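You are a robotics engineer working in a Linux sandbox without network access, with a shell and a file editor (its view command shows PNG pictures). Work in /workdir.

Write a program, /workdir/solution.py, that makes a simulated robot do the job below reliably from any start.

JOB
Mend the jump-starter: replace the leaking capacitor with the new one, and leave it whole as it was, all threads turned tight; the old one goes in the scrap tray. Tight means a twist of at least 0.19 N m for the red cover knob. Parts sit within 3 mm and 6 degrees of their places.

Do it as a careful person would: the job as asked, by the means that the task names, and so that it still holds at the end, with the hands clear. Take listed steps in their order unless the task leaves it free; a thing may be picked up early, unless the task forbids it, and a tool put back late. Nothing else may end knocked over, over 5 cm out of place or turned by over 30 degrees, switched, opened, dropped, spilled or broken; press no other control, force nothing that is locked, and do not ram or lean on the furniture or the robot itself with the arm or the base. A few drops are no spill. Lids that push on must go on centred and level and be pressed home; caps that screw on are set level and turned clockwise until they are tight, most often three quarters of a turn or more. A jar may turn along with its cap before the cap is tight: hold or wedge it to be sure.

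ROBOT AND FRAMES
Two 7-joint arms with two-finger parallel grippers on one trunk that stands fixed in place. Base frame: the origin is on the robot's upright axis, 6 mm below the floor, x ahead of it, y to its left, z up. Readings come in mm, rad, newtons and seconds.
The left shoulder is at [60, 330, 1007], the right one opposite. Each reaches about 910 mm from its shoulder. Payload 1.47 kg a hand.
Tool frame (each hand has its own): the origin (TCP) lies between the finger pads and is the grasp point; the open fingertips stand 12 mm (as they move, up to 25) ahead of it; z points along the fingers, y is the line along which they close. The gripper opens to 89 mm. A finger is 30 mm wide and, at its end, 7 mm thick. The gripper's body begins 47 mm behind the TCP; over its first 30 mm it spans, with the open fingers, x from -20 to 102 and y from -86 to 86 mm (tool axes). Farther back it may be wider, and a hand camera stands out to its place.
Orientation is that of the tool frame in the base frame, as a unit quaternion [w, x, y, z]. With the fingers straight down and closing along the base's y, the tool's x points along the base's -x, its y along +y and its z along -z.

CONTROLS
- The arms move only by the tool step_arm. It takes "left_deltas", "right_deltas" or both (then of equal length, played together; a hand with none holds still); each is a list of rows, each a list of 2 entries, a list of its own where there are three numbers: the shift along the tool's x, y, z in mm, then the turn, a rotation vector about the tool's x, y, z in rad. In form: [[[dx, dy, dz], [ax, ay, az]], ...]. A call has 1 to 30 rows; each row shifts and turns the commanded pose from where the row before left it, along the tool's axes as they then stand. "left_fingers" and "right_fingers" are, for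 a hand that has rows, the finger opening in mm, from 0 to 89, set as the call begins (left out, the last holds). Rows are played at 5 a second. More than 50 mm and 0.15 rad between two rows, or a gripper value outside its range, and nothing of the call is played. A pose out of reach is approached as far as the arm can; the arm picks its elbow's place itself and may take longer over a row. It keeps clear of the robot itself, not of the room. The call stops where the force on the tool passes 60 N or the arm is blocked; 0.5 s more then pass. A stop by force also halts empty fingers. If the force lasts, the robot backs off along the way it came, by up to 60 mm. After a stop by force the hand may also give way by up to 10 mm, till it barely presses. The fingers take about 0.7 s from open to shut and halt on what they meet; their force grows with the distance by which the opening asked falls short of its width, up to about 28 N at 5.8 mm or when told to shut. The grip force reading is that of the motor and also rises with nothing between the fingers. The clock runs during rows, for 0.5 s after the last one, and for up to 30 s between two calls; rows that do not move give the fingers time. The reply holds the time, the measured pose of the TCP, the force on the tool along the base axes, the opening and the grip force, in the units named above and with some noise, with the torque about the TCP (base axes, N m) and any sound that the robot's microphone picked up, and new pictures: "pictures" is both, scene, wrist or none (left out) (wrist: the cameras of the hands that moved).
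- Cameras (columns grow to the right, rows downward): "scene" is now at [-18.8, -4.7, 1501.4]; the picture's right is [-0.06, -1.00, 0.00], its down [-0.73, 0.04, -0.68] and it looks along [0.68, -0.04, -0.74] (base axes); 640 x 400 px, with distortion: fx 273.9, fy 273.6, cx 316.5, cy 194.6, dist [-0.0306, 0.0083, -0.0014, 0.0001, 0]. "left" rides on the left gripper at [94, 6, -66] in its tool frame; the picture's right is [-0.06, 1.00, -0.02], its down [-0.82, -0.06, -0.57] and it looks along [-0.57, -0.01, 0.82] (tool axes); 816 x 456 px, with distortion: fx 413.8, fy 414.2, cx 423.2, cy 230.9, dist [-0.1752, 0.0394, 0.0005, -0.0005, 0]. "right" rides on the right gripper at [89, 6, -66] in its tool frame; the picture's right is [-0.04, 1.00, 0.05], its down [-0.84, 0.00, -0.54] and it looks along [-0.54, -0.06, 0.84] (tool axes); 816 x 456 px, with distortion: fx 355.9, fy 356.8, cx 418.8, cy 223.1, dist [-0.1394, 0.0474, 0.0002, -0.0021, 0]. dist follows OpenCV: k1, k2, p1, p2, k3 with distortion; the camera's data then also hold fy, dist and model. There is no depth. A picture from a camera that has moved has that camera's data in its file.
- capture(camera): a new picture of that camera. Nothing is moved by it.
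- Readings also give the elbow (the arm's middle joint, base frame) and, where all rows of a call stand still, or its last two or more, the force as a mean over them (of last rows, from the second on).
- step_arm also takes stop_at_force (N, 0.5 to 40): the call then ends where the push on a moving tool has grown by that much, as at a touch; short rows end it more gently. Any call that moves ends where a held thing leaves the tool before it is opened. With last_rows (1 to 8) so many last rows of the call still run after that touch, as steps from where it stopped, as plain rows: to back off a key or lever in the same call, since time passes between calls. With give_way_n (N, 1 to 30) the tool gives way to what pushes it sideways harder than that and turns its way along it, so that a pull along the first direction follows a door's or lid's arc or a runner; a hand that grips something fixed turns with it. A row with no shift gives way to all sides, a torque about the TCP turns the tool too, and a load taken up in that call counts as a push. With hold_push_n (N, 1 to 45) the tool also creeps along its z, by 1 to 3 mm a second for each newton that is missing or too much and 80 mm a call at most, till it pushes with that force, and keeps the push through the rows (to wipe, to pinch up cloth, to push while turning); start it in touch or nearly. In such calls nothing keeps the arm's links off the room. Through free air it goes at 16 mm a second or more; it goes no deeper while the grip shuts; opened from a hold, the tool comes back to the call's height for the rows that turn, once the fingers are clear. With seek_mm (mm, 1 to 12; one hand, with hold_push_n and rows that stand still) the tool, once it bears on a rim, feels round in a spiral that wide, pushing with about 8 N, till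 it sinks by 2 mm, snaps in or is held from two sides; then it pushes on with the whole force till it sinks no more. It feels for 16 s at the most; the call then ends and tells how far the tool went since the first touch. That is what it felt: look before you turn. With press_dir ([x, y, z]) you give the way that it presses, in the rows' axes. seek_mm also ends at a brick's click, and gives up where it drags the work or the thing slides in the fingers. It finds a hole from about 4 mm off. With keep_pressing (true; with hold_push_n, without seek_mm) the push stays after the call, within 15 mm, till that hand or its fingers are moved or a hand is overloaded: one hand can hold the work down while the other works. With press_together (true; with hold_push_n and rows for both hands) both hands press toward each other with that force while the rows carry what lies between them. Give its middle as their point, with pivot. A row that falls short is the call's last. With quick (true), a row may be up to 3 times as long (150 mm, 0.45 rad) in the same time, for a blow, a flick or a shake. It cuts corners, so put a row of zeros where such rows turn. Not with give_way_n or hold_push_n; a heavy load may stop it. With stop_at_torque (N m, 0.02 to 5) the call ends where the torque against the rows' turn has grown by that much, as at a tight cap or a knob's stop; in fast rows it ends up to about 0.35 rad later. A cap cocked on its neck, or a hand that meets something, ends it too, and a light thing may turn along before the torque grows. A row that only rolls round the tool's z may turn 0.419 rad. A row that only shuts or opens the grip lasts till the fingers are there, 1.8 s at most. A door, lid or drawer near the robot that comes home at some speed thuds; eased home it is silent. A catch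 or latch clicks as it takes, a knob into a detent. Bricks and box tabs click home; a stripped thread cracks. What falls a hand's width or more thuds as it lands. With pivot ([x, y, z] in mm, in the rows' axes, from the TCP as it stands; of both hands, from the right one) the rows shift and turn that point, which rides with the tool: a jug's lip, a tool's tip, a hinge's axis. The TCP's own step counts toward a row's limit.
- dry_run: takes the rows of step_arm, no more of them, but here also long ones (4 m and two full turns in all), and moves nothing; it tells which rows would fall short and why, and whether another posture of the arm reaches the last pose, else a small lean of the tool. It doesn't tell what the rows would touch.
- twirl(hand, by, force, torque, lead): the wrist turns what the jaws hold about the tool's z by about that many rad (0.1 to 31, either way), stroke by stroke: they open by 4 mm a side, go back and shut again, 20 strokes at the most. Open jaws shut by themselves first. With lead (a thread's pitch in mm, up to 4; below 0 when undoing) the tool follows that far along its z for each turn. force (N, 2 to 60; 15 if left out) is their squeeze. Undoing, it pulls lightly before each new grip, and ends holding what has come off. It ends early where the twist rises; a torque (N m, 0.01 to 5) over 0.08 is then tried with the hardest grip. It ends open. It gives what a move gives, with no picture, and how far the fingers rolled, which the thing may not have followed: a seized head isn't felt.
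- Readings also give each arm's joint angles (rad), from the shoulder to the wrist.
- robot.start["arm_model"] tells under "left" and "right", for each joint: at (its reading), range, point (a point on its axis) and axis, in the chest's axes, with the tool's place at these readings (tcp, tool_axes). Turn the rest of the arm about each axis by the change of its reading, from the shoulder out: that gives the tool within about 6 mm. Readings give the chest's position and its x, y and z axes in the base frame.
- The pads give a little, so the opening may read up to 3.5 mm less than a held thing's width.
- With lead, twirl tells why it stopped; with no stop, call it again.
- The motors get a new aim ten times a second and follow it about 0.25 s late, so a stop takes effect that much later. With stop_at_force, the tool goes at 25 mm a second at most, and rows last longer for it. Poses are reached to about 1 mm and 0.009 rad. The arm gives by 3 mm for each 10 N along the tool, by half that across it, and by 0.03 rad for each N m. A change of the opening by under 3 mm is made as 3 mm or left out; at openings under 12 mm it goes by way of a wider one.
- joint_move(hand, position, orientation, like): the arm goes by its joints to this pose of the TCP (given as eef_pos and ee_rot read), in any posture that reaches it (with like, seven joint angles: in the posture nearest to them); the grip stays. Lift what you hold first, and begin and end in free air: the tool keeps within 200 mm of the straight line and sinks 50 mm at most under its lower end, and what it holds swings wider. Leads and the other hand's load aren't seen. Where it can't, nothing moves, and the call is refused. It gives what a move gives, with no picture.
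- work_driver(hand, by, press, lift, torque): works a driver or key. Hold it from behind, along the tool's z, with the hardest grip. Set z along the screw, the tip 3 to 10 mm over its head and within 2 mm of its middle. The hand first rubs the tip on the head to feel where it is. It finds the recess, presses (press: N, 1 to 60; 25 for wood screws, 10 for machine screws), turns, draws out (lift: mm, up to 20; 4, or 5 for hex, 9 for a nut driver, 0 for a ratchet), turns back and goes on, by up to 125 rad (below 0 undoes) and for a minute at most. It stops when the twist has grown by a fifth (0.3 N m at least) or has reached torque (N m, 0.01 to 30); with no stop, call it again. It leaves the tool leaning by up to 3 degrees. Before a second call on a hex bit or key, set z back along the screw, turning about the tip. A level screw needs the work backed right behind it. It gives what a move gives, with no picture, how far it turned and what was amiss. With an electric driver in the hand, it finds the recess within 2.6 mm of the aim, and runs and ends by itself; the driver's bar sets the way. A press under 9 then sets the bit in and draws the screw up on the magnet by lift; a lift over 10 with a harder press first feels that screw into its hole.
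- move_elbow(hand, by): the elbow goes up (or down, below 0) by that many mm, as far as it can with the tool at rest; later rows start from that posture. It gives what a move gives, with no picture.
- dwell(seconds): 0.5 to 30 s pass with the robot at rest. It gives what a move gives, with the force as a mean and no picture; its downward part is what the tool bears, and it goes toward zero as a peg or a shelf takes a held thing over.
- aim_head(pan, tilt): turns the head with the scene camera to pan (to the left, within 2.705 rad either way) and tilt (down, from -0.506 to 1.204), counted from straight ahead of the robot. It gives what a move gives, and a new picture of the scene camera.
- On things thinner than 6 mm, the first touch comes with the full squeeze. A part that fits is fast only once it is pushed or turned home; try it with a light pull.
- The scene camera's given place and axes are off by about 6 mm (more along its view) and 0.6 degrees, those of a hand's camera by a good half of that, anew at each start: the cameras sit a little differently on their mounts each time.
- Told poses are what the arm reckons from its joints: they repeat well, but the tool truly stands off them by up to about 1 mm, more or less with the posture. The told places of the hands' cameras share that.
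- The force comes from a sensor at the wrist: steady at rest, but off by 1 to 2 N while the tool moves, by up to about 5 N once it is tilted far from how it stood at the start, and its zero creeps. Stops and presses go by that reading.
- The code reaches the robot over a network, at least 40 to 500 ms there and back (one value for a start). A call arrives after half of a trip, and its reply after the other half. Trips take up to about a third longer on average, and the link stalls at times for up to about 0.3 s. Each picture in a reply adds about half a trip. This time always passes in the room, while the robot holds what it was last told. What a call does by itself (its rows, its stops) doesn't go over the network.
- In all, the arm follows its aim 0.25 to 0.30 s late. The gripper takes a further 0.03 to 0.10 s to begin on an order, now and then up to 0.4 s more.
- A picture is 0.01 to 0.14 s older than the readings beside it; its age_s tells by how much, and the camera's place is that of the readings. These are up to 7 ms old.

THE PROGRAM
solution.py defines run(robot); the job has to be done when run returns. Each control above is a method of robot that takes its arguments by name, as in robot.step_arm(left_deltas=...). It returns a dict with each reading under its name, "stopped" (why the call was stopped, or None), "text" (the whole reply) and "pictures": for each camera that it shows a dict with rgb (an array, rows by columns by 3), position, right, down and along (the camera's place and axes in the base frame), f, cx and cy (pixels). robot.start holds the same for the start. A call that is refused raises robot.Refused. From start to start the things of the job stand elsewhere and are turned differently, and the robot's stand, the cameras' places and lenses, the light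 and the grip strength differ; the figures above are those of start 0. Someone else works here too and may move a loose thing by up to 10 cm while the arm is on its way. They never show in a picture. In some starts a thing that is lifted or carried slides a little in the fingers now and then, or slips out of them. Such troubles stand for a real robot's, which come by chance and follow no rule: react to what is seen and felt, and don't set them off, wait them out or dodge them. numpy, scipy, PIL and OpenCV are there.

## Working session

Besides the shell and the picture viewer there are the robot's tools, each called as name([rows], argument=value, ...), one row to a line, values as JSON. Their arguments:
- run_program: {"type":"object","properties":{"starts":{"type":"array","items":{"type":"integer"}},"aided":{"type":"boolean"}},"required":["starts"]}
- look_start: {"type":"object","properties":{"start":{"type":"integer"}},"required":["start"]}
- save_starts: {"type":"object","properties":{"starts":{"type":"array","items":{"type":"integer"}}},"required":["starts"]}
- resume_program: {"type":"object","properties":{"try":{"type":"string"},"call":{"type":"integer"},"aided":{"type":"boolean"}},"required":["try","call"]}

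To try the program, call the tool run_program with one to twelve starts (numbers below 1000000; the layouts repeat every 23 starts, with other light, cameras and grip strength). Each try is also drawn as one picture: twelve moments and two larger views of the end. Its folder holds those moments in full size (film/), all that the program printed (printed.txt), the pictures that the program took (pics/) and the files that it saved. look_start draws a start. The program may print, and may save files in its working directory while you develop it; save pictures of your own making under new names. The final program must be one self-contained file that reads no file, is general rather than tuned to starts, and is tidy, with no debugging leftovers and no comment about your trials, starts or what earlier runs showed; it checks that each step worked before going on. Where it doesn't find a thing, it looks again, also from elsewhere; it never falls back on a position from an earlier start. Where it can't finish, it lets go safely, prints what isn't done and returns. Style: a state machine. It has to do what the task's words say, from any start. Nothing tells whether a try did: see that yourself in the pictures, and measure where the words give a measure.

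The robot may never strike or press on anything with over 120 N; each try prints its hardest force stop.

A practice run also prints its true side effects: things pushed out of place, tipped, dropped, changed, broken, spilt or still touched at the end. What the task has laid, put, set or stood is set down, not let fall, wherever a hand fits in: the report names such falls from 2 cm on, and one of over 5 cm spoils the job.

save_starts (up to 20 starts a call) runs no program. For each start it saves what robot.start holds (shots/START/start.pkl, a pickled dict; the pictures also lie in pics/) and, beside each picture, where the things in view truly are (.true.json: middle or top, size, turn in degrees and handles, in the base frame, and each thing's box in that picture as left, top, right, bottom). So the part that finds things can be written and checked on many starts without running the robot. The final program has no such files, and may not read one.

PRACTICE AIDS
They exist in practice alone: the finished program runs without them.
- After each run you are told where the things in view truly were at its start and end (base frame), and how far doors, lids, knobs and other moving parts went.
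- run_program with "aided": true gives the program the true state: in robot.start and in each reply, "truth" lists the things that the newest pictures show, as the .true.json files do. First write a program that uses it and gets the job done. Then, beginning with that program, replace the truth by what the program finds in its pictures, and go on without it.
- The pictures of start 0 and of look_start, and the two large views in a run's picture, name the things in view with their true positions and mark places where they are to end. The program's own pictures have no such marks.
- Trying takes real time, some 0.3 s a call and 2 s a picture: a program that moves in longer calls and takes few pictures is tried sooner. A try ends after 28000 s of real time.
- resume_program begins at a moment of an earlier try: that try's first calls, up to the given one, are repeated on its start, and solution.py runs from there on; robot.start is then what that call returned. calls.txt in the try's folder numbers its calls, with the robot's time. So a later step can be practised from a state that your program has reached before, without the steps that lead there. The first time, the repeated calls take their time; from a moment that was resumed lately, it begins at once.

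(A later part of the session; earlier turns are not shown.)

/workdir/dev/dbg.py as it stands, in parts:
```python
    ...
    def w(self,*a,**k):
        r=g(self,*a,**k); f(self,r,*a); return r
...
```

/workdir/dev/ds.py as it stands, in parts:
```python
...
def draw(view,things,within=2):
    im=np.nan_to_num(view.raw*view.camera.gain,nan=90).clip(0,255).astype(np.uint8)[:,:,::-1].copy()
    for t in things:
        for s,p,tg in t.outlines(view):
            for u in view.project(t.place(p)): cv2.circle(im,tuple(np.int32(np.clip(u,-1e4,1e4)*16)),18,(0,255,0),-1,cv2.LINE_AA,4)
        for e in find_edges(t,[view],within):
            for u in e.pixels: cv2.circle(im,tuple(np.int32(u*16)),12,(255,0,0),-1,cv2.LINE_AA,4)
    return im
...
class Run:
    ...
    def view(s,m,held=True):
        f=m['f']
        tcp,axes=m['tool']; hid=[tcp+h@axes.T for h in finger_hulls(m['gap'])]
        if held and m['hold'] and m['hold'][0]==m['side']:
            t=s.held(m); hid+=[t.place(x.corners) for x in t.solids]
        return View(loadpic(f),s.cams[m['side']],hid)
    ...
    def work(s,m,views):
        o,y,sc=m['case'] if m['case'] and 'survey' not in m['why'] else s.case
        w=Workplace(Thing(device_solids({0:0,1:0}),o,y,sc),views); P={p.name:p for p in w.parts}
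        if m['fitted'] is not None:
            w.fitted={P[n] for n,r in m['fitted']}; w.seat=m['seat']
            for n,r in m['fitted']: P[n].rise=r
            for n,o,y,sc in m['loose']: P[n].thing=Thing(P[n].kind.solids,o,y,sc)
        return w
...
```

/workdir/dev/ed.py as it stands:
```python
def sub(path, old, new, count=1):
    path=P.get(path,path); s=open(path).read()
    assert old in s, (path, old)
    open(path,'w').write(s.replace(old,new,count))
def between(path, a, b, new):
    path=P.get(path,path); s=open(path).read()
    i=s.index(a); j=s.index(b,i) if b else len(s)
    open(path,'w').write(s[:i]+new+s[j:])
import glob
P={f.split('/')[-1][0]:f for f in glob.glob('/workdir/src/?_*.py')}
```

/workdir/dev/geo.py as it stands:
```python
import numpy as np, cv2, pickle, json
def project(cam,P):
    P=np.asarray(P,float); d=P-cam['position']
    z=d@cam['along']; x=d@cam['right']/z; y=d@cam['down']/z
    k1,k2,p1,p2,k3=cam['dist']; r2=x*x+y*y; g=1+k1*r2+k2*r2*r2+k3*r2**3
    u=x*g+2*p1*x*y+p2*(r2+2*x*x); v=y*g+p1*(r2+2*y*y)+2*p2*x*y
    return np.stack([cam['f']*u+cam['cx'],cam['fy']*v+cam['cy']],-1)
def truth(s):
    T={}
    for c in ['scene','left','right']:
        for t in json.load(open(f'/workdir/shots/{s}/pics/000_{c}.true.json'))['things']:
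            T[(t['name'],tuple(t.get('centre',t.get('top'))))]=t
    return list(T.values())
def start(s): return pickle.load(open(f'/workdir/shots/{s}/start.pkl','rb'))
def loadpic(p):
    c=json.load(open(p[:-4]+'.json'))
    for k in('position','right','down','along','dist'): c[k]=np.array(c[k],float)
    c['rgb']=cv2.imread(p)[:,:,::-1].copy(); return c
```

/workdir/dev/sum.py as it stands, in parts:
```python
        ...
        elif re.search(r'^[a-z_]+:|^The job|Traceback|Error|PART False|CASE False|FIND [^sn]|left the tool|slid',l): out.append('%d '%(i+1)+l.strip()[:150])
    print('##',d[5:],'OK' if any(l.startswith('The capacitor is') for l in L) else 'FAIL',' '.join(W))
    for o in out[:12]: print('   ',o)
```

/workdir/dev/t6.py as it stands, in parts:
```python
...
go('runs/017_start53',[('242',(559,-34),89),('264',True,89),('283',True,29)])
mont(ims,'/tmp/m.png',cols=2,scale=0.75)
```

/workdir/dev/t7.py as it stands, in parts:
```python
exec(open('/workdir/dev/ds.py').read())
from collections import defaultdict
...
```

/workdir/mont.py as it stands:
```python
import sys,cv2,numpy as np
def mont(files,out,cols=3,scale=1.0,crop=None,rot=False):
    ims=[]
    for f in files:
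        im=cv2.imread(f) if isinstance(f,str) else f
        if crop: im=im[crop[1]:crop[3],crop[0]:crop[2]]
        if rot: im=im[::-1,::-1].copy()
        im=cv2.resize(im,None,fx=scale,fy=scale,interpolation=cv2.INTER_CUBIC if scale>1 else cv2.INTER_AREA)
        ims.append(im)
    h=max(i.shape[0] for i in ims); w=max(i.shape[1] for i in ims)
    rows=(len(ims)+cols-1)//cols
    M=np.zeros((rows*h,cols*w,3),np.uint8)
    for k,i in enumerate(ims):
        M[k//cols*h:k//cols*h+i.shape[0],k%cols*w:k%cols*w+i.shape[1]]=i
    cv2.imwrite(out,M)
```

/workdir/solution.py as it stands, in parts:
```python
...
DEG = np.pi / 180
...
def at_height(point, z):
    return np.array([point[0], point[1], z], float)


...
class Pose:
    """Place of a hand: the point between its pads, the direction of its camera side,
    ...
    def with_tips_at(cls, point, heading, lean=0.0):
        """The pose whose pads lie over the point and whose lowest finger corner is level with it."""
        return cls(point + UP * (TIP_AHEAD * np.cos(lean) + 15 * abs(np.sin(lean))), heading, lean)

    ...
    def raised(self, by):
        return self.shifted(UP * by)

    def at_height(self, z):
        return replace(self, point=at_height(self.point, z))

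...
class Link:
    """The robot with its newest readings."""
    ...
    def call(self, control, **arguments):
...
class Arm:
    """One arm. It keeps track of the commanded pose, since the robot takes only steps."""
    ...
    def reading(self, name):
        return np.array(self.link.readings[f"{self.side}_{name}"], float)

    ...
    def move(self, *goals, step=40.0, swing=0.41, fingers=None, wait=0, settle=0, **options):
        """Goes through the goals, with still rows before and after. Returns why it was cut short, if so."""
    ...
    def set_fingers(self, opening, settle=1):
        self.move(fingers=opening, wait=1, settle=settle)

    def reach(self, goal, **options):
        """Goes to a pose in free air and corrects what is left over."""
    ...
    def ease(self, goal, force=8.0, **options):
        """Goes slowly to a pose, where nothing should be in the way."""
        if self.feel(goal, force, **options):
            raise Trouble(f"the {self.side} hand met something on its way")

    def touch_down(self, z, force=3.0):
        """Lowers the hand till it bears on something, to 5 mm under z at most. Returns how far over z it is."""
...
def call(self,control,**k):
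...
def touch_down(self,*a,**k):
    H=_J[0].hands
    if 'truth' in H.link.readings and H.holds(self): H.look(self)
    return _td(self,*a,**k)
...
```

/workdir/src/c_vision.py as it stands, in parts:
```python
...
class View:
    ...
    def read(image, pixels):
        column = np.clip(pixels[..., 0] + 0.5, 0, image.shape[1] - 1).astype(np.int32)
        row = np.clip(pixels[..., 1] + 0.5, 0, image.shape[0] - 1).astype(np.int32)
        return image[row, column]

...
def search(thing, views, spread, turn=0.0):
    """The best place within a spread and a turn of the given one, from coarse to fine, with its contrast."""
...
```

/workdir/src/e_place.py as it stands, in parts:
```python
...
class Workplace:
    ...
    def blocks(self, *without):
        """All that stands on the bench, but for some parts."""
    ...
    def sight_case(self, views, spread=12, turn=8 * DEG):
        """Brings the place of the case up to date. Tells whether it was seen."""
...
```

```bash
cd /workdir && sed -n '116,129p;224,236p' runs/022_start71/log.txt | cut -c1-190; grep -n HELD runs/022_start71/log.txt | awk '{$2="";print}' | sed 's/capacitor//; s/ knob//; s/err//; s/yaw [-0-9.]*//' | tr '\n' ';' | tr -s ' '; echo; sed -n '396,412p' runs/022_start71/log.txt | cut -c1-170; cat runs/022_start71/printed.txt
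```

```text
104 l t213 thread_holds/remove_knob [642.6 76.7 843.7] h96.3 l-0.2 e[0.2 -0.1 0.0] F[-0.1 -0.1 0.0] tw0.00 g 25.9
105 l t215 thread_holds/remove_knob [642.3 76.7 845.8] h96.3 l-0.2 e[-0.1 -0.1 0.1] F[-0.2 0.0 -0.5] tw-0.01 g 25.9
106 l t216 thread_holds/remove_knob [642.4 76.8 847.7] h96.3 l-0.2 e[-0.0 0.0 0.0] F[0.0 -0.1 -0.4] tw0.00 g 25.9
107 l t218 rise/travel/set_down [643.3 76.7 856.6] h96.3 l-0.2 e[0.9 -0.1 0.3] F[-0.2 0.0 0.0] tw0.00 g 25.9
108 l t220 travel/set_down/park [642.4 146.5 856.3] h91.6 l-0.1 e[-0.6 -0.5 0.0] F[-0.5 -0.2 -0.1] tw-0.01 g 25.9
109 l t225 set_down/park/remove_knob [643.0 146.4 758.2] h91.6 l-0.2 e[0.0 -0.6 0.7] F[-0.4 -0.2 0.3] tw0.00 g 0.0
     | stopped in row 20 (left hand): the held thing left the tool; the commanded pose is now the measured one
110 PIC left look/touch_down/set_down
   HELD left knob err [3.0 30.4] yaw -24.4 z 8.9 tilt 180
111 l t228 touch_down/touch_down/set_down [643.1 146.9 746.1] h91.6 l-0.2 e[0.1 0.5 2.6] F[-0.3 0.0 0.4] tw0.00 g 0.0
     | stopped in row 11 (left hand): touch
remove_knob: the left knob has left the fingers
112 l t230 set_fingers/come_free/recover [643.7 146.8 747.0] h91.6 l-0.0 e[0.7 0.4 0.9] F[1.0 0.1 2.2] tw-0.01 g 15.5
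113 l t232 rise/withdraw/come_free [642.8 146.7 854.0] h91.8 l-0.1 e[-0.2 0.3 0.7] F[0.2 0.0 0.0] tw-0.01 g 15.9
187 l t404 reach/straddle/take_out [644.1 8.0 799.3] h91.6 l0.1 e[-1.1 -0.1 -0.5] F[-0.1 -0.1 0.4] tw-0.00 g 63.6
188 l t406 set_fingers/shut_on/take_hold [644.1 8.1 799.4] h91.6 l0.1 e[-1.1 0.0 -0.4] F[0.1 -0.1 0.1] tw-0.00 g 48.5
   HOLD -0.0 26.8
189 PIC left look/<lambda>/take_out
   HELD cover err [0.1 0.1] yaw -0.4 z -0.4 tilt 0
190 l t410 ease/take_out/remove_cover [645.3 8.0 855.3] h91.6 l0.0 e[0.1 -0.1 0.1] F[-0.4 0.0 0.1] tw0.00 g 20.7
     | stopped in row 12 (left hand): the held thing left the tool; the commanded pose is now the measured one
remove_cover: the left hand met something on its way
191 l t410 lower_and_let_go/come_free/recover [645.2 8.0 855.4] h91.6 l0.0 e[-0.1 0.0 98.4] F[-0.3 0.0 0.1] tw0.00 g 0.0
     | stopped in row 1 (left hand): the held thing left the tool; the commanded pose is now the measured one
192 l t412 set_fingers/let_go/lower_and_let_go [645.2 8.0 855.3] h91.6 l0.0 e[0.0 0.0 -0.1] F[-0.3 0.2 0.2] tw0.00 g 64.0
193 l t416 withdraw/come_free/recover [559.3 430.2 970.4] h60.0 l-0.0 e[-0.7 0.2 0.4] F[0.0 0.1 0.0] tw-0.00 g 64.0
194 r t418 travel/overview/recover [659.8 -229.3 965.2] h0.1 l35.1 e[-0.2 0.7 0.2] F[-0.4 0.6 -0.2] tw-0.05 g 88.8
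124: left [3.0 30.4] z 8.9 tilt 180;211: right [1.4 -1.0] z 0.5 tilt 0;228: cover [0.1 0.1] z -0.4 tilt 0;294: cover [0.7 -0.1] z -0.4 tilt 0;300: cover [-0.2 -0.3] z -1.2 tilt 0;324: leaking [0.6 0.1] z 0.0 tilt 0;329: leaking [0.5 -1.4] z -0.3 tilt 0;334: leaking [0.4 -1.4] z -0.3 tilt 0;356: new [0.2 0.4] z -0.7 tilt 0;360: new [0.3 0.5] z -0.6 tilt 0;366: new [0.3 0.1] z -0.1 tilt 0;392: cover [0.5 0.3] z -0.7 tilt 0;398: cover [0.5 0.6] z -0.1 tilt 0;
301 l t622 put_in/fit_cover [645.6 7.6 806.5] h91.8 l0.1 e[0.5 0.3 0.2] F[-0.5 0.1 -1.2] tw0.03 g 48.5
302 PIC left look/touch_down/put_in
   HELD cover err [0.5 0.6] yaw -0.2 z -0.1 tilt 0
303 l t626 touch_down/touch_down/put_in [645.6 7.9 800.1] h91.8 l0.3 e[0.6 0.6 4.8] F[-0.3 0.3 0.5] tw0.02 g 48.5
     | stopped in row 8 (left hand): touch
304 l t627 set_fingers/let_go/put_in [645.6 7.9 800.1] h91.8 l0.3 e[0.6 0.6 0.0] F[-0.4 0.1 0.2] tw0.01 g 63.6
305 l t628 rise/let_go/put_in [645.8 7.9 853.5] h91.9 l0.2 e[0.8 0.6 0.2] F[0.0 0.1 -0.2] tw0.01 g 63.6
306 l t630 travel/look_at/view_case [645.8 15.7 885.6] h91.8 l0.2 e[1.0 -0.5 0.5] F[-0.2 0.0 0.4] tw0.01 g 88.8
307 PIC left look/look_at/view_case
   CASE True [645.2 8.1 733.3] 91.53 s0.987 err [1.0 0.1] yaw -0.5 z -0.7 tilt 0 srch 0.97[0 0] sup 0.99
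== STATE fit_knob
fit_knob: no hand gets at the left knob
    srch 0.94[0 1] sup 0.85
308 l t633 withdraw/come_free/recover [557.1 429.1 970.4] h60.3 l-0.1 e[-2.9 -0.9 0.4] F[-0.4 0.3 -0.1] tw0.01 g 88.8
309 r t636 travel/overview/recover [659.6 -230.2 964.3] h0.1 l35.2 e[-0.4 -0.2 -0.7] F[-0.2 0.6 0.0] tw-0.05 g 88.4
310 PIC right look/overview/recover
311 r t639 travel/overview/recover [659.3 -49.4 964.0] h0.1 l35.2 e[-0.7 0.6 -1.0] F[-0.1 0.5 0.1] tw-0.05 g 88.4
```

```bash
cd /workdir && cat > /tmp/a.py <<'EOF'
exec(open('/workdir/dev/ds.py').read())
R=Run('runs/022_start71'); ims=[]
ov=[m for m in R.M if 'recover' in m['why']]
for m in ov[:4]+ov[8:12]:
    v=R.view(m); w=R.work(m,[R.view(x) for x in R.M[:4]]); ims.append(draw(v,[replace(w.new.thing,among=w.blocks(w.new,w.tray))],1.5))
mont(ims[:4]+ims[5::2],'/tmp/m.png',cols=2,scale=0.68)
EOF
python3 /tmp/a.py
```

```text
(no output)
```

View /tmp/m.png

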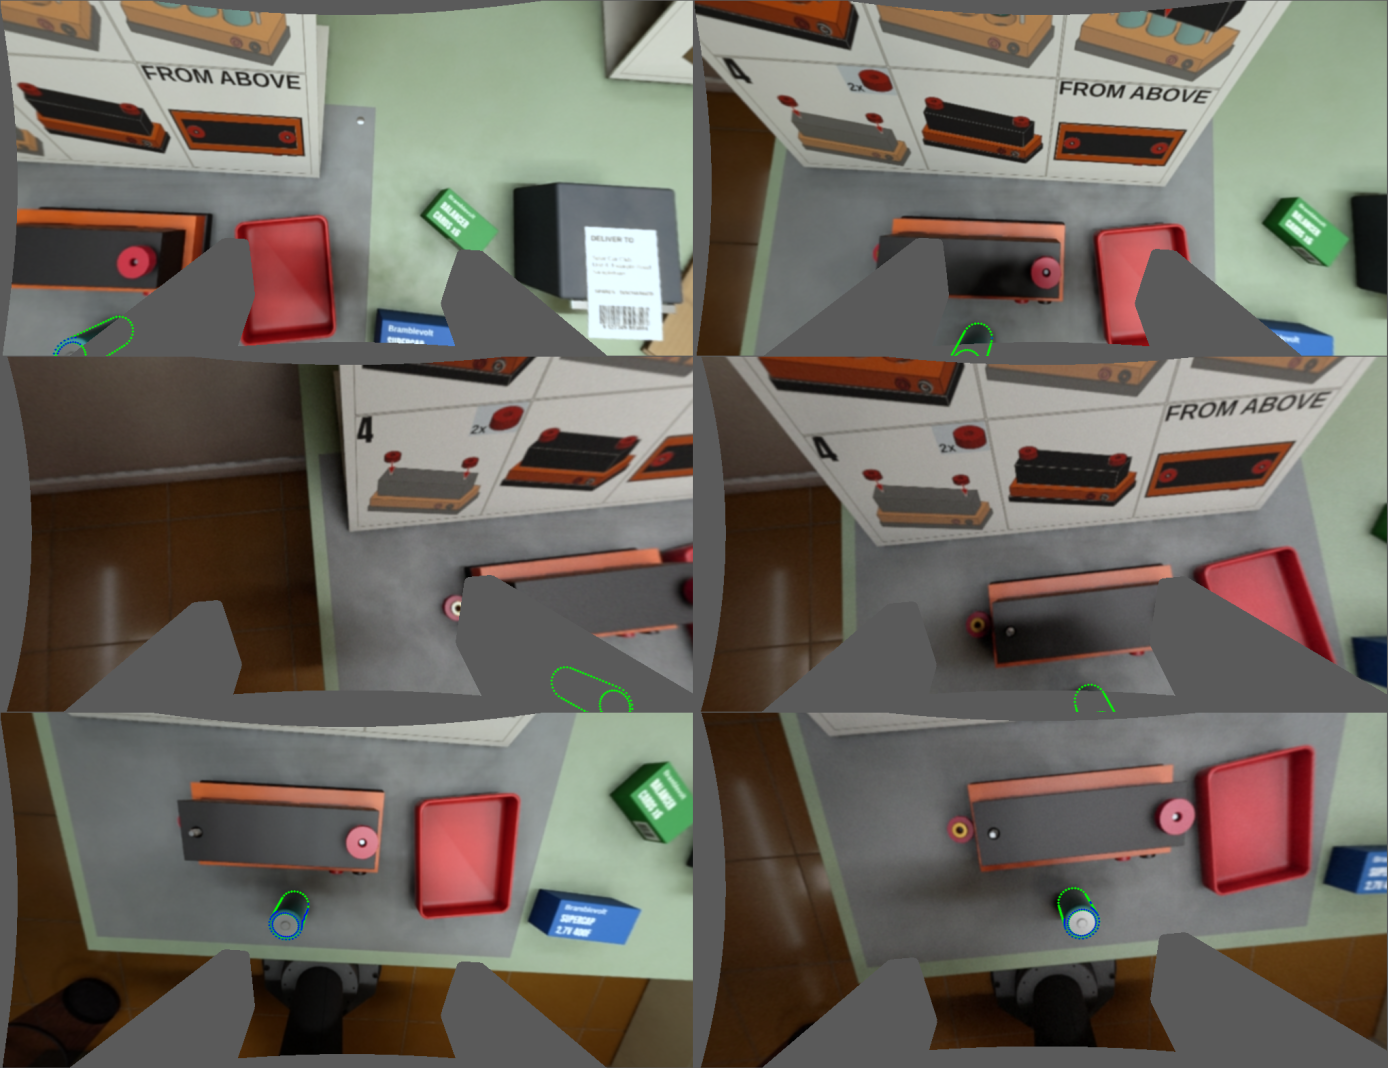

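```bash
cd /workdir && sed -n '421,445p' runs/022_start74/log.txt | cut -c1-150 | grep -v PIC | sed 's/\/start_thread//; s/\/fit_knob//'; for s in 80 78 72; do echo $s; grep -E "CASE|STATE" runs/022_start$s/log.txt | awk '/STATE/{printf "%s ", substr($3,1,9)} /CASE/{printf "%s %s %s; ", $3,$4,$6}'; echo; done
```

```text
   PART True right knob [606.9 -75.2 736.3] err [-0.1 0.8] yaw 13.9 z -0.7 tilt 0 srch 1.00[0 0] sup 1.00
333 l t713 reach/straddle/pick_up [608.0 -76.1 777.8] h-79.8 l12.0 e[1.0 -0.9 0.7] F[-0.3 0.2 0.2] tw0.03 g 41.3
334 l t714 reach/straddle/pick_up [607.1 -74.8 776.7] h-79.8 l12.0 e[0.1 0.4 -0.4] F[-0.3 0.1 0.3] tw0.02 g 41.3
335 l t716 ease/straddle/pick_up [606.9 -74.8 753.4] h-79.8 l12.1 e[0.0 0.4 -1.0] F[-0.1 0.1 0.3] tw0.02 g 41.3
336 l t717 reach/straddle/pick_up [607.1 -74.9 754.7] h-80.3 l12.1 e[0.2 0.3 0.3] F[-0.2 0.1 0.0] tw0.02 g 41.3
337 l t718 set_fingers/shut_on/take_hold [607.0 -74.9 754.7] h-80.3 l12.1 e[0.1 0.3 0.3] F[-0.3 0.1 0.4] tw0.02 g 25.2
   HOLD 0.3 18.4
   HELD right knob err [0.1 0.8] yaw 13.7 z -0.7 tilt 0
339 l t720 rise/travel/look_at [606.5 -75.4 862.6] h-80.3 l12.0 e[-0.4 -0.2 0.9] F[-0.2 0.1 0.2] tw0.01 g 25.2
340 l t722 travel/look_at [691.2 21.8 868.4] h-79.1 l-0.2 e[0.5 0.1 1.0] F[0.2 0.3 -0.2] tw0.02 g 25.2
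   HELD right knob err [0.3 -1.5] yaw 13.9 z 2.0 tilt 12
   CASE True [696.3 73.9 736.3] 101.55 s0.979 err [-0.9 0.6] yaw -0.4 z -0.7 tilt 0 srch 0.97[0 0] sup 0.98
342 l t726 travel [709.9 8.3 862.4] h33.4 l12.2 e[0.5 -0.2 0.7] F[0.1 0.1 0.1] tw0.01 g 25.2
343 l t728 ease [709.7 8.0 851.4] h33.2 l12.2 e[0.3 -0.5 0.6] F[0.4 0.3 0.0] tw0.02 g 25.2
344 l t729 reach [709.7 8.0 851.3] h33.7 l12.2 e[0.3 -0.5 0.5] F[0.4 0.3 -0.1] tw0.02 g 25.2
   HELD right knob err [-1.1 -0.9] yaw 13.7 z -1.1 tilt 0
346 l t732 touch_down/touch_down [709.6 7.8 842.7] h33.7 l12.1 e[0.2 -0.7 6.1] F[0.0 0.1 -0.2] tw0.01 g 25.2
     | stopped in row 10 (left hand): touch
347 l t736 start_thread [710.0 8.6 840.3] h-86.3 l12.3 e[0.6 0.2 -2.4] F[0.3 -0.8 3.4] tw0.05 g 25.2
348 l t737 thread_holds [710.0 8.7 840.2] h-86.3 l12.4 e[-0.0 0.1 -2.1] F[0.5 -0.6 2.8] tw0.01 g 25.2
349 l t739 thread_holds [710.0 8.7 840.2] h-86.3 l12.4 e[-0.0 0.1 -4.1] F[1.3 -0.5 -1.4] tw0.02 g 25.2
80
loosen [683.8 -5.3 83.10; remove_kn [683.7 -4.5 83.10; remove_kn [683.9 -4.6 82.98; remove_co [683.9 -3.2 82.85; find_leak [685.8 12.6 82.97; [684.0 -5.2 82.96; scrap_cap [684.0 -2.6 82.95; fit_capac [684.5 -4.8 82.94; [684.4 -5.0 82.99; fit_cover [672.7 -7.2 86.67; fit_knob [673.0 -9.2 86.68; screw_dow [672.9 -9.3 86.59; fit_knob [672.5 -9.2 86.96; screw_dow [672.7 -9.3 86.99; tighten [672.4 -10.0 86.83; finish 
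78
loosen [686.6 66.1 87.34; remove_kn [686.3 66.3 87.38; remove_kn [687.3 65.9 87.49; remove_co [685.8 65.4 87.82; find_leak [686.1 73.8 87.83; scrap_cap [686.1 65.6 87.95; fit_capac [686.1 64.3 88.17; [686.0 64.3 88.01; fit_cover [685.9 65.1 87.89; fit_knob [686.1 64.9 87.96; screw_dow [688.5 67.4 88.57; fit_knob [689.3 68.9 89.90; screw_dow [688.4 67.8 90.21; tighten [690.3 68.9 87.70; finish 
72
loosen [672.4 148.0 81.59; remove_kn [672.3 147.9 81.41; remove_kn [672.0 148.5 81.68; remove_co [671.8 148.3 81.63; find_leak [672.0 148.2 81.71; scrap_cap [671.9 148.9 81.71; fit_capac [671.8 148.1 81.63; [672.2 148.4 81.70; fit_cover [671.7 148.3 81.69; fit_knob [672.0 148.7 81.72; screw_dow [671.5 149.0 81.73; fit_knob [671.5 149.5 82.17; screw_dow [671.8 149.4 82.24; tighten [673.2 149.8 81.20; finish 
```

```bash
cd /workdir && grep -v PIC runs/022_start80/log.txt | awk '/STATE fit_cover/{p=1} /STATE fit_knob/{p=0} p' | cut -c1-150 | sed 's/\/put_in//; s/\/fit_cover//' | tail -22; grep -h HELD runs/022_start80/log.txt | awk '{$1="";print}' | sed 's/capacitor//; s/ knob//; s/err//; s/yaw [-0-9.]*//' | tr '\n' ';' | tr -s ' '; for d in runs/02[12]*; do grep -H CASE $d/log.txt; done | python3 -c "
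import sys,re
for l in sys.stdin:
    m=re.search(r'err \[(\S+) (\S+)\]',l)
    if m and max(abs(float(m[1])),abs(float(m[2])))>2.3: print(l[5:16],l[l.index('err'):].strip())"
```

```text
240 r t554 touch_down/touch_down [684.1 -4.6 815.5] h82.9 l3.7 e[-0.3 0.3 9.8] F[-0.7 0.8 0.9] tw-0.06 g 55.6
     | stopped in row 6 (right hand): touch
241 r t571 seek [681.3 -4.3 814.3] h81.9 l3.8 e[-3.1 0.6 -1.2] F[-2.9 10.4 6.1] tw-0.43 g 55.6
     | the right tool went since the first touch: [-3.3, 0.2, -1.0]
   HELD cover err [0.3 0.6] yaw -0.1 z 4.2 tilt 0
243 r t574 touch_down/touch_down [681.5 -4.4 814.3] h81.9 l3.9 e[0.2 -0.1 8.6] F[-0.4 1.0 -0.6] tw0.01 g 55.6
     | stopped in row 6 (right hand): touch
244 r t576 touch_down/touch_down [681.7 -4.1 814.3] h81.9 l4.0 e[0.4 0.1 8.6] F[-0.3 0.1 -0.1] tw0.04 g 55.6
     | stopped in row 4 (right hand): touch
245 r t594 seek [677.9 -7.6 813.5] h84.8 l4.3 e[-3.4 -3.3 -0.8] F[7.4 2.2 5.0] tw-0.34 g 55.6
     | the right tool went since the first touch: [-3.9, -4.0, -0.7]
   HELD cover err [-0.1 1.3] yaw -0.2 z 3.4 tilt 0
247 r t596 touch_down/touch_down [677.4 -7.5 813.4] h84.4 l4.3 e[-0.5 0.1 7.7] F[0.2 0.1 -0.5] tw-0.02 g 55.6
     | stopped in row 4 (right hand): touch
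248 r t598 touch_down/touch_down [677.9 -7.4 813.4] h84.5 l4.3 e[0.0 0.2 7.7] F[0.2 0.1 -0.4] tw-0.02 g 55.6
     | stopped in row 5 (right hand): touch
249 r t615 seek [672.9 -8.5 812.7] h85.8 l5.2 e[-5.0 -0.9 -0.8] F[-1.0 0.4 6.5] tw0.60 g 55.6
     | the right tool went since the first touch: [-5.5, -1.6, -0.7]
250 r t617 set_fingers/let_go [672.9 -8.5 812.8] h85.8 l5.2 e[0.0 0.0 0.1] F[-0.1 -0.1 -0.8] tw-0.00 g 70.7
251 r t619 rise/let_go [672.5 -10.0 864.2] h84.8 l4.7 e[-0.4 -1.5 -6.6] F[0.0 0.1 -1.1] tw0.00 g 70.7
252 r t620 travel/look_at/view_case [674.6 -4.4 893.4] h84.7 l-0.3 e[0.3 -1.6 -5.9] F[-0.1 -0.1 -0.7] tw-0.00 g 88.9
   CASE True [672.7 -7.2 735.5] 86.67 s1.131 err [-0.5 1.9] yaw -0.3 z 0.5 tilt 0 srch 0.91[-12 0] sup 0.97
 left [-0.1 0.2] z -0.2 tilt 0; right [-1.1 0.5] z 0.0 tilt 0; cover [-0.7 0.7] z 0.6 tilt 0; cover [-0.6 1.2] z -0.6 tilt 0; leaking [0.1 1.8] z -0.3 tilt 0; leaking [-0.4 0.8] z 0.2 tilt 0; leaking [0.2 1.9] z 0.2 tilt 0; new [0.2 -0.2] z 0.5 tilt 0; new [-0.1 -0.6] z -0.4 tilt 0; new [0.1 -0.4] z 0.2 tilt 0; cover [0.2 0.3] z 0.5 tilt 0; cover [0.1 0.3] z 5.5 tilt 1; cover [0.3 0.6] z 4.2 tilt 0; cover [-0.1 1.3] z 3.4 tilt 0; left [0.1 0.0] z 0.5 tilt 0; left [-0.4 -0.4] z -0.3 tilt 0; left [0.4 -0.5] z 0.3 tilt 0; right [-0.5 0.5] z 0.5 tilt 0; right [-0.6 -0.7] z -0.1 tilt 0; right [-0.6 0.5] z 0.1 tilt 0;021_start53 err [-0.4 6.3] yaw 0.4 z -0.6 tilt 0 srch 0.86[-1 6] sup 0.87
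021_start82 err [-0.0 6.4] yaw -0.1 z -1.4 tilt 0 srch 0.91[0 8] sup 0.86
022_start75 err [-0.9 10.0] yaw 0.3 z -0.5 tilt 0 srch 0.87[-1 8] sup 0.86
022_start78 err [-1.1 7.8] yaw -0.2 z -0.1 tilt 0 srch 0.86[1 8] sup 0.84
022_start80 err [1.6 16.8] yaw -0.0 z 0.5 tilt 0 srch 0.87[1 14] sup 0.86
```

```bash
cd /workdir && cat > /tmp/a.py <<'EOF'
exec(open('/workdir/dev/ds.py').read())
ims=[]
for s in (80,78):
    R=Run('runs/022_start%d'%s); V=[R.view(x) for x in R.M[:4]]
    ms=[m for m in R.M if 'find_leak' in m['why']][:1]+[m for m in R.M if 'view_case' in m['why'] and 'take_out' in m['why']][1:2]
    for m in ms:
        v=R.view(m); w=R.work(m,V); w.sight_case([v]); ims.append(draw(v,[w.device],1.5))
R=Run('runs/022_start79'); ims+=[draw(R.view(m),[]) for m in R.M[1:3]]
mont(ims,'/tmp/m.png',cols=2,scale=0.68)
EOF
python3 /tmp/a.py
```

```text
(no output)
```

View /tmp/m.png

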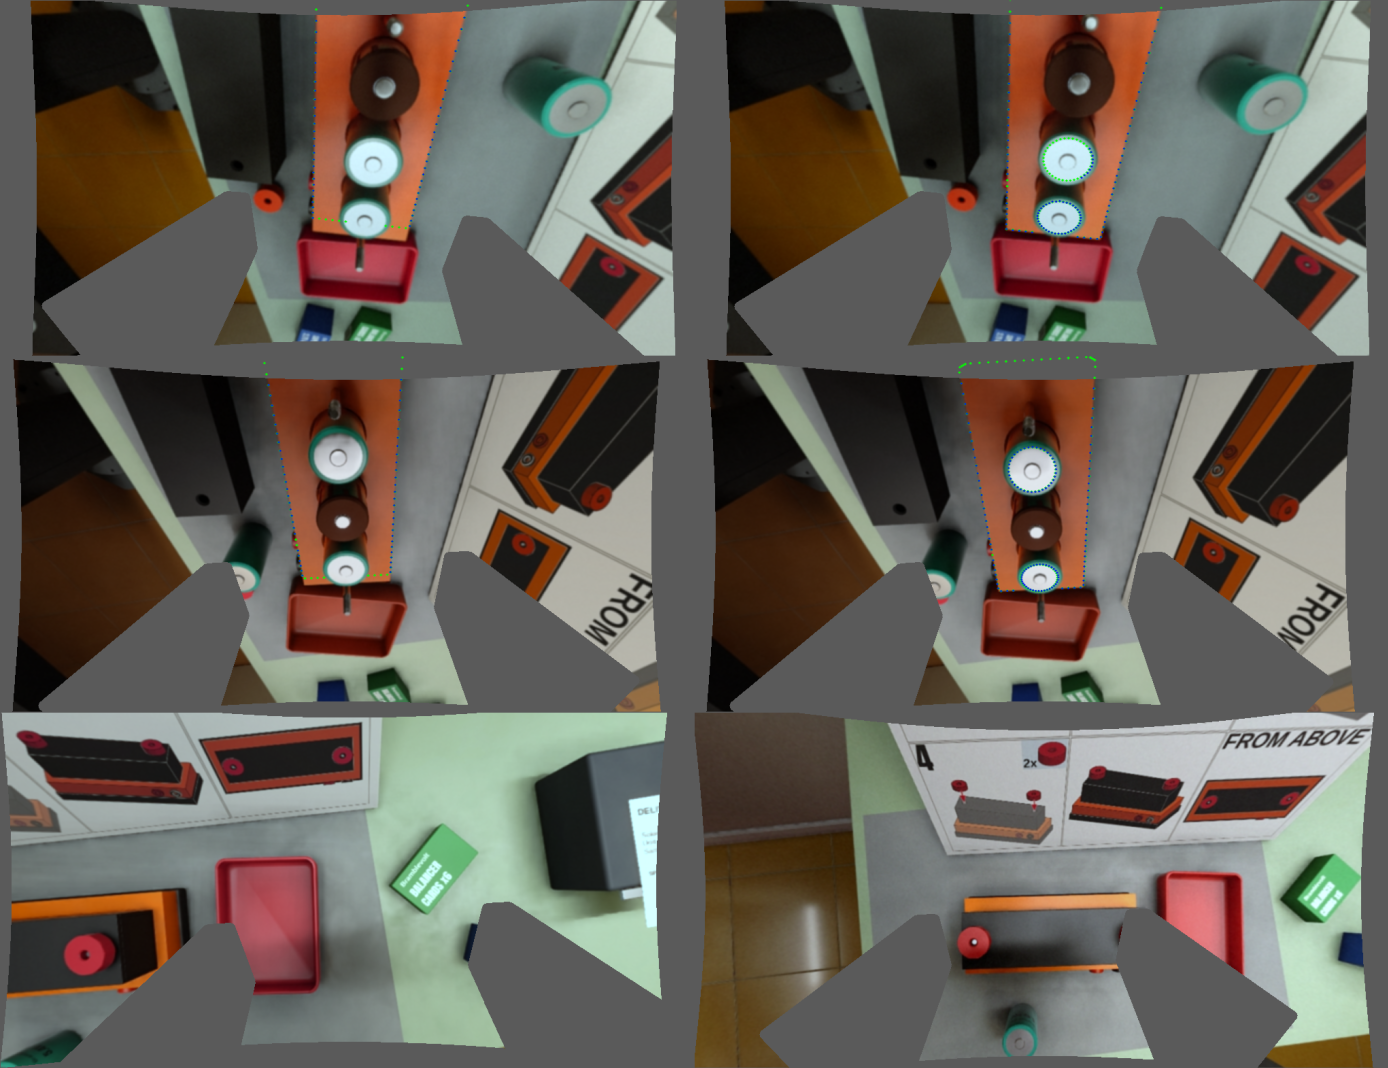

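```bash
cd /workdir && tail -3 runs/022_start71/calls.txt && cat > dev/x2.py <<'EOF'
import sys,pickle
np.set_printoptions(precision=1,suppress=True,linewidth=200)
def run(robot):
    sys.stdout=open('log.txt','w',buffering=1)
    link=Link(robot); link.call('dwell',seconds=0.5); L,R=Arm(link,'left'),Arm(link,'right'); Z=734.0
    def see(a,name,near):
        T=[t for t in link.call('capture',camera=a.side)['truth'] if 'centre' in t and t['name']==name]
        t=min(T,key=lambda t:np.linalg.norm(np.array(t['centre'][:2])-near[:2])) if T else None
        print('  see',t and (t['centre'],t['size'],t['yaw'],t['tilt'],t['foot_top_z'])); return t
    def go(a,*p,**k):
        s=a.move(*p,settle=1,**k); m=a.measured; print(a.side[0],m.point,'h%.0f l%.0f'%(m.heading/DEG,m.lean/DEG),a.gap,a.reading('joint angles'),s or '')
    def tip(a,c,h,l1,l2,tips,op,name):
        p=Pose.with_tips_at(at_height(c,Z+tips),h*DEG,l1*DEG)
        go(a,p.raised(110),fingers=op); a.reach(p.raised(50),step=20); a.ease(p,settle=1); a.reach(p); a.set_fingers(0); print('gap',a.gap)
        go(a,p.raised(45),step=15); go(a,replace(a.pose,lean=l2*DEG)); see(a,name,c)
        print('touch',a.touch_down(Z+19)+19); link.call('capture',camera='scene'); a.set_fingers(op); go(a,a.pose.raised(70),step=15); go(a,replace(a.pose.raised(20),lean=0.0)); return see(a,name,c)
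    S=np.array([570,230,0.]); K='red cover knob'
    p=Pose.with_tips_at(np.array([640,124,Z+2]),90*DEG); go(L,p.raised(120),fingers=42); go(L,p.raised(70)); see(L,K,p.point); L.reach(L.pose); L.ease(p); L.reach(p); L.set_fingers(0); go(L,p.raised(110),step=15)
    p=Pose.with_tips_at(at_height(S,Z+2),-70*DEG); go(L,p.raised(110)); go(L,p.raised(10),step=15); L.touch_down(p.point[2]); L.set_fingers(42); go(L,p.raised(50)); t=see(L,K,S)
    for tips in (1.5,5): t=tip(L,np.array(t['centre']),-70,-20,70,tips,42,K)
    K='leaking capacitor'
    p=Pose.with_tips_at(np.array([626,-171,Z+35]),-40*DEG,12*DEG); go(L,L.pose.raised(40)); go(L,p.raised(100),fingers=50); L.ease(p); L.reach(p); L.set_fingers(0); go(L,p.raised(110),step=15)
    S=np.array([570,300,0.]); p=Pose.with_tips_at(at_height(S,Z+31),-70*DEG,12*DEG); go(L,p.raised(115)); go(L,p.raised(10),step=15); L.touch_down(p.point[2]); L.set_fingers(50); go(L,p.raised(70)); t=see(L,K,S)
    t=tip(L,np.array(t['centre']),-70,70,-20,12,50,K)
    for h in (110,20): go(L,Pose(at_height(t['centre'],Z+110),h*DEG)); t=see(L,K,S)
    t=tip(L,np.array(t['centre']),-70,-20,70,5,50,K)
EOF
cat src/[ab]_*.py dev/x2.py > solution.py
```

```text
346 700.6 s step_arm
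347 700.9 s capture
348 704.6 s step_arm
```

resume_program(try="runs/022_start71", call=330, aided=true)

```text
start 71: the program crashed; ended at 774 s after 49 calls; force stops 0; side effects: none; picture: runs/023_start71/film.png
truly, at the start (base frame, mm): capacitor middle [552.0, 8.0, 763.0], turned -42.0 degrees; black cover middle [643.0, 9.0, 794.0], turned -89.0 degrees; red cover knob middle [641.0, 76.0, 822.0], turned -89.0 degrees; red cover knob middle [644.0, -58.0, 822.0], turned -89.0 degrees; jump scrap top [624.0, -173.0, 737.0], turned -81.0 degrees; jump-starter case middle [642.0, 9.0, 779.0], turned -89.0 degrees; scrap tray middle [624.0, -173.0, 748.0], turned -81.0 degrees; boxed cell middle [567.0, -319.0, 753.0], turned -93.0 degrees
truly, at the end (base frame, mm): black cover middle [645.0, 8.0, 794.0], turned -88.0 degrees; red cover knob middle [564.0, 240.0, 747.0], turned -151.0 degrees; red cover knob middle [559.0, -56.0, 741.0], turned 68.0 degrees; leaking capacitor middle [626.0, -171.0, 767.0], turned 98.0 degrees; jump scrap top [624.0, -173.0, 737.0], turned -81.0 degrees; scrap tray middle [624.0, -173.0, 748.0], turned -81.0 degrees; jump-starter case middle [643.0, 8.0, 779.0], turned -88.0 degrees; boxed cell middle [567.0, -319.0, 753.0], turned -93.0 degrees; leaflet middle [830.0, 11.0, 866.0], turned -90.0 degrees; card pack middle [692.0, -362.0, 746.0], turned -128.0 degrees; shipping label middle [647.0, -494.0, 809.0], turned -90.0 degrees; label feeder middle [680.0, -493.0, 771.0], turned -90.0 degrees
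truly, parts that move: shipping box left bottom flap turns from 90 (shut) to 0 (open) degrees: 0 at the start, 0 to 0 on the way, 0 at the end; shipping box front bottom flap turns from 90 (shut) to 0 (open) degrees: 0 at the start, 0 to 0 on the way, 0 at the end; shipping box left wall turns from 90 (shut) to 0 (open) degrees: 2 at the start, 2 to 2 on the way, 2 at the end; shipping box left top flap turns from 90 (shut) to 0 (open) degrees: 0 at the start, 0 to 0 on the way, 0 at the end; shipping box front top flap turns from 90 (shut) to 0 (open) degrees: 0 at the start, 0 to 0 on the way, 0 at the end
Traceback (most recent call last):
  File "solution.py", line 326, in run
    p=Pose.with_tips_at(np.array([626,-171,Z+35]),-40*DEG,12*DEG); go(L,L.pose.raised(40)); go(L,p.raised(100),fingers=50); L.ease(p); L.reach(p); L.set_fingers(0); go(L,p.raised(110),step=15)
                                                                                                                            ~~~~~~^^^
  File "solution.py", line 280, in ease
    raise Trouble(f"the {self.side} hand met something on its way")
<run_path>.Trouble: the left hand met something on its way
```

```bash
cd /workdir && cut -c1-220 runs/023_start71/log.txt; ls runs/023_start71/pics/*.png | tr '\n' ' ' | sed 's/runs.023_start71.pics.//g'; python3 -c "
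from mont import mont; import glob
fs=[f for f in sorted(glob.glob('runs/023_start71/pics/*.png')) if '/000' not in f]
mont(fs[:8]+sorted(glob.glob('runs/023_start71/film/*'))[5:6],'/tmp/m.png',cols=3,scale=0.62)"
```

```text
l [641.1 124.2 867.9] h90 l0 42.2 [ 0.9  0.7 -0.7  1.5  0.5  1.2  1.6] 
l [640.7 124.6 817.6] h90 l0 42.2 [ 0.9  0.8 -0.7  1.5  0.5  1.1  1.6] 
  see ([640.0, 116.0, 741.0], [26.0, 26.0, 14.0], -64.0, 180, [734.0, 748.0])
l [639.8 124.1 858.8] h90 l0 25.9 [ 0.9  0.7 -0.7  1.5  0.5  1.1  1.6] 
l [569.9 230.4 858.1] h-70 l0 25.9 [ 0.5  0.3 -0.4  2.   0.1  0.9 -1.1] 
l [569.7 230.8 757.8] h-70 l0 25.9 [ 0.5  0.5 -0.3  2.   0.2  0.6 -1.2] 
l [569.6 230.4 798.3] h-70 l0 42.2 [ 0.5  0.4 -0.3  2.   0.2  0.7 -1.2] 
  see ([567.0, 238.0, 741.0], [26.0, 26.0, 14.0], 136.0, 180, [734.0, 748.0])
l [567.  238.8 862.3] h-70 l-20 42.2 [ 0.6  0.4 -0.4  1.8 -0.1  1.2 -0.9] 
gap 25.9
l [566.3 238.2 797.4] h-70 l-20 25.9 [ 0.6  0.5 -0.4  1.8 -0.1  1.  -0.9] 
l [567.  238.2 797.2] h-69 l70 25.9 [-0.3  0.6  0.   2.2  1.5  1.2 -2.7] 
  see ([570.0, 227.0, 796.0], [26.0, 26.0, 14.0], -160.0, 90, [778.0, 813.0])
touch 18.707126402979952
l [566.9 237.9 822.3] h-70 l70 41.4 [-0.3  0.5  0.   2.2  1.5  1.2 -2.6] 
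l [567.  237.6 842.6] h-70 l0 41.4 [ 0.3  0.3 -0.1  2.   0.1  0.8 -1.1] 
  see ([556.0, 252.0, 741.0], [26.0, 26.0, 14.0], -82.0, 0, [734.0, 748.0])
l [555.9 251.5 865.9] h-70 l-20 41.4 [ 0.4  0.4 -0.2  1.8 -0.2  1.2 -0.8] 
gap 25.2
l [556.  252.  800.9] h-70 l-20 25.2 [ 0.4  0.5 -0.2  1.9 -0.2  1.  -0.8] 
l [556.  251.6 800.4] h-70 l70 25.2 [-0.5  0.5  0.2  2.2  1.4  1.1 -2.7] 
  see ([560.0, 238.0, 799.0], [26.0, 26.0, 14.0], -160.0, 90, [784.0, 815.0])
touch 18.73869803436685
l [555.7 252.  822.3] h-70 l70 41.4 [-0.5  0.5  0.2  2.2  1.4  1.2 -2.6] 
l [555.5 251.7 842.7] h-70 l-0 41.4 [ 0.1  0.2  0.   2.1 -0.   0.8 -1. ] 
  see ([564.0, 240.0, 747.0], [26.0, 26.0, 14.0], -151.0, 90, [734.0, 760.0])
l [555.7 251.9 882.5] h-70 l-0 41.4 [ 0.1  0.2  0.   2.  -0.   0.9 -1.1] 
l [ 638.6 -159.   897.5] h-39 l16 49.6 [ 0.6  0.9  0.1  1.  -0.1  1.   0. ] out of reach
379_right.png 384_left.png 396_left.png 406_left.png 409_scene.png 413_left.png 420_left.png 423_scene.png 427_left.png 
```

View /tmp/m.png

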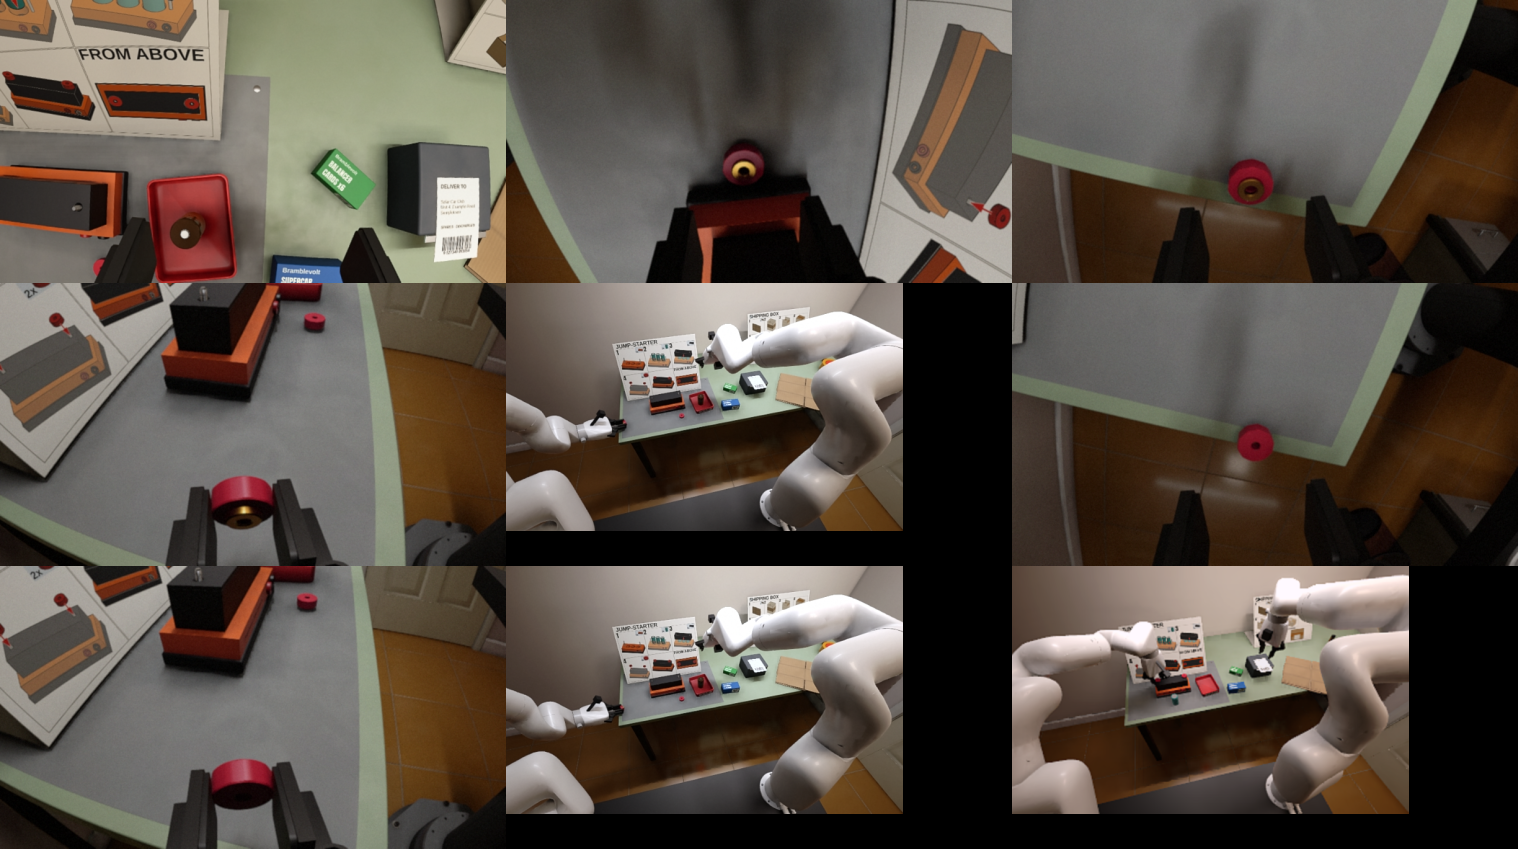

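```bash
cd /workdir && grep -n -B3 -A1 "STATE fit_capacitor" runs/022_start77/log.txt | cut -c1-120; grep -E "PART True (cover|left|right)" runs/022_start77/log.txt | cut -c1-50 | uniq | sed -n '1p;3p;5p'; python3 - <<'EOF'
s=open('/workdir/dev/x2.py').read()
s=s[:s.index("    S=np.array([570,230,0.]); K='red")].replace('Z=734.0','Z=735.0')+'''    go(R,R.rest)
    def shift(a,c,S,h,K):
        p=Pose.with_tips_at(at_height(c,Z+38),h*DEG); go(a,p.raised(125),fingers=52); a.reach(a.pose); a.ease(p); a.reach(p); a.set_fingers(0); go(a,p.raised(125),step=15)
        p=Pose.with_tips_at(at_height(S,Z+34),h*DEG); go(a,p.raised(125)); go(a,p.raised(14),step=15); a.touch_down(p.point[2]); a.set_fingers(52); go(a,p.raised(100)); return see(a,K,np.array(S))
    def around(t,K):
        for h in (90,0,-90): go(L,Pose(at_height(t['centre'],Z+125),h*DEG)); t=see(L,K,np.array(t['centre']))
        return t
    K='capacitor'; t=shift(L,(638,137),(650,230),90,K)
    t=tip(L,np.array(t['centre']),-60,70,-20,14,54,K); t=around(t,K)
    t=tip(L,np.array(t['centre']),-60,70,-20,3,54,K); t=around(t,K)
    shift(L,t['centre'],(720,140),90,K); go(L,L.rest)
    K='leaking capacitor'; t=shift(R,(657,-206),(585,-230),-90,K); go(R,R.rest)
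    t=shift(L,t['centre'],(650,230),-80,K)
    t=tip(L,np.array(t['centre']),-60,70,-20,14,54,K); t=around(t,K)
    t=tip(L,np.array(t['centre']),-60,-20,70,5,54,K)
'''
open('/workdir/dev/x3.py','w').write(s)
EOF
awk '$2>440 && $2<470' runs/022_start77/calls.txt | tr '\n' ';'
```

```text
222-184 r t351 rise/let_go/set_down [656.4 -204.8 865.3] h89.8 l0.0 e[-0.4 -0.2 0.1] F[-0.1 -0.2 0.2] tw-0.01 g 52.0
223-185 PIC right look/scrap_capacitor
224-   PART True leaking capacitor [657.6 -206.8 738.8] err [0.6 -0.8] yaw -23.7 z -0.2 tilt 0 srch 0.70[1 -8] sup 0.58
225:== STATE fit_capacitor
226-186 r t355 withdraw/travel/look_at [559.1 -429.7 970.6] h-60.0 l0.1 e[-0.9 0.3 0.6] F[0.4 -0.1 0.0] tw-0.02 g 52.0
   PART True cover [583.9 -32.6 734.8] err [-0.1 0
   PART True left knob [576.2 100.1 734.8] err [-0
   PART True right knob [559.2 -171.5 734.8] err [
233 441.4 s step_arm;234 446.0 s step_arm;235 446.1 s capture;236 447.5 s step_arm;237 449.0 s step_arm;238 466.2 s step_arm;239 468.2 s step_arm;240 469.4 s step_arm;
```

```bash
cd /workdir && python3 - <<'EOF'
exec(open('/workdir/dev/ed.py').read()); X='/workdir/dev/x3.py'
sub(X,"def shift(a,c,S,h,K):","def shift(a,c,S,h,K,l=0,up=0):")
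sub(X,"at_height(c,Z+38),h*DEG)","at_height(c,Z+34+up),h*DEG,l*DEG)"); sub(X,"at_height(S,Z+34),h*DEG)","at_height(S,Z+34),h*DEG,l*DEG)")
sub(X,"""t=shift(R,(657,-206),(585,-230),-90,K); go(R,R.rest)
    t=shift(L,t['centre'],(650,230),-80,K)""","t=shift(L,(657,-206),(650,230),-42,K,32,4)")
EOF
cat src/[ab]_*.py dev/x3.py > solution.py
```

```text
(no output)
```

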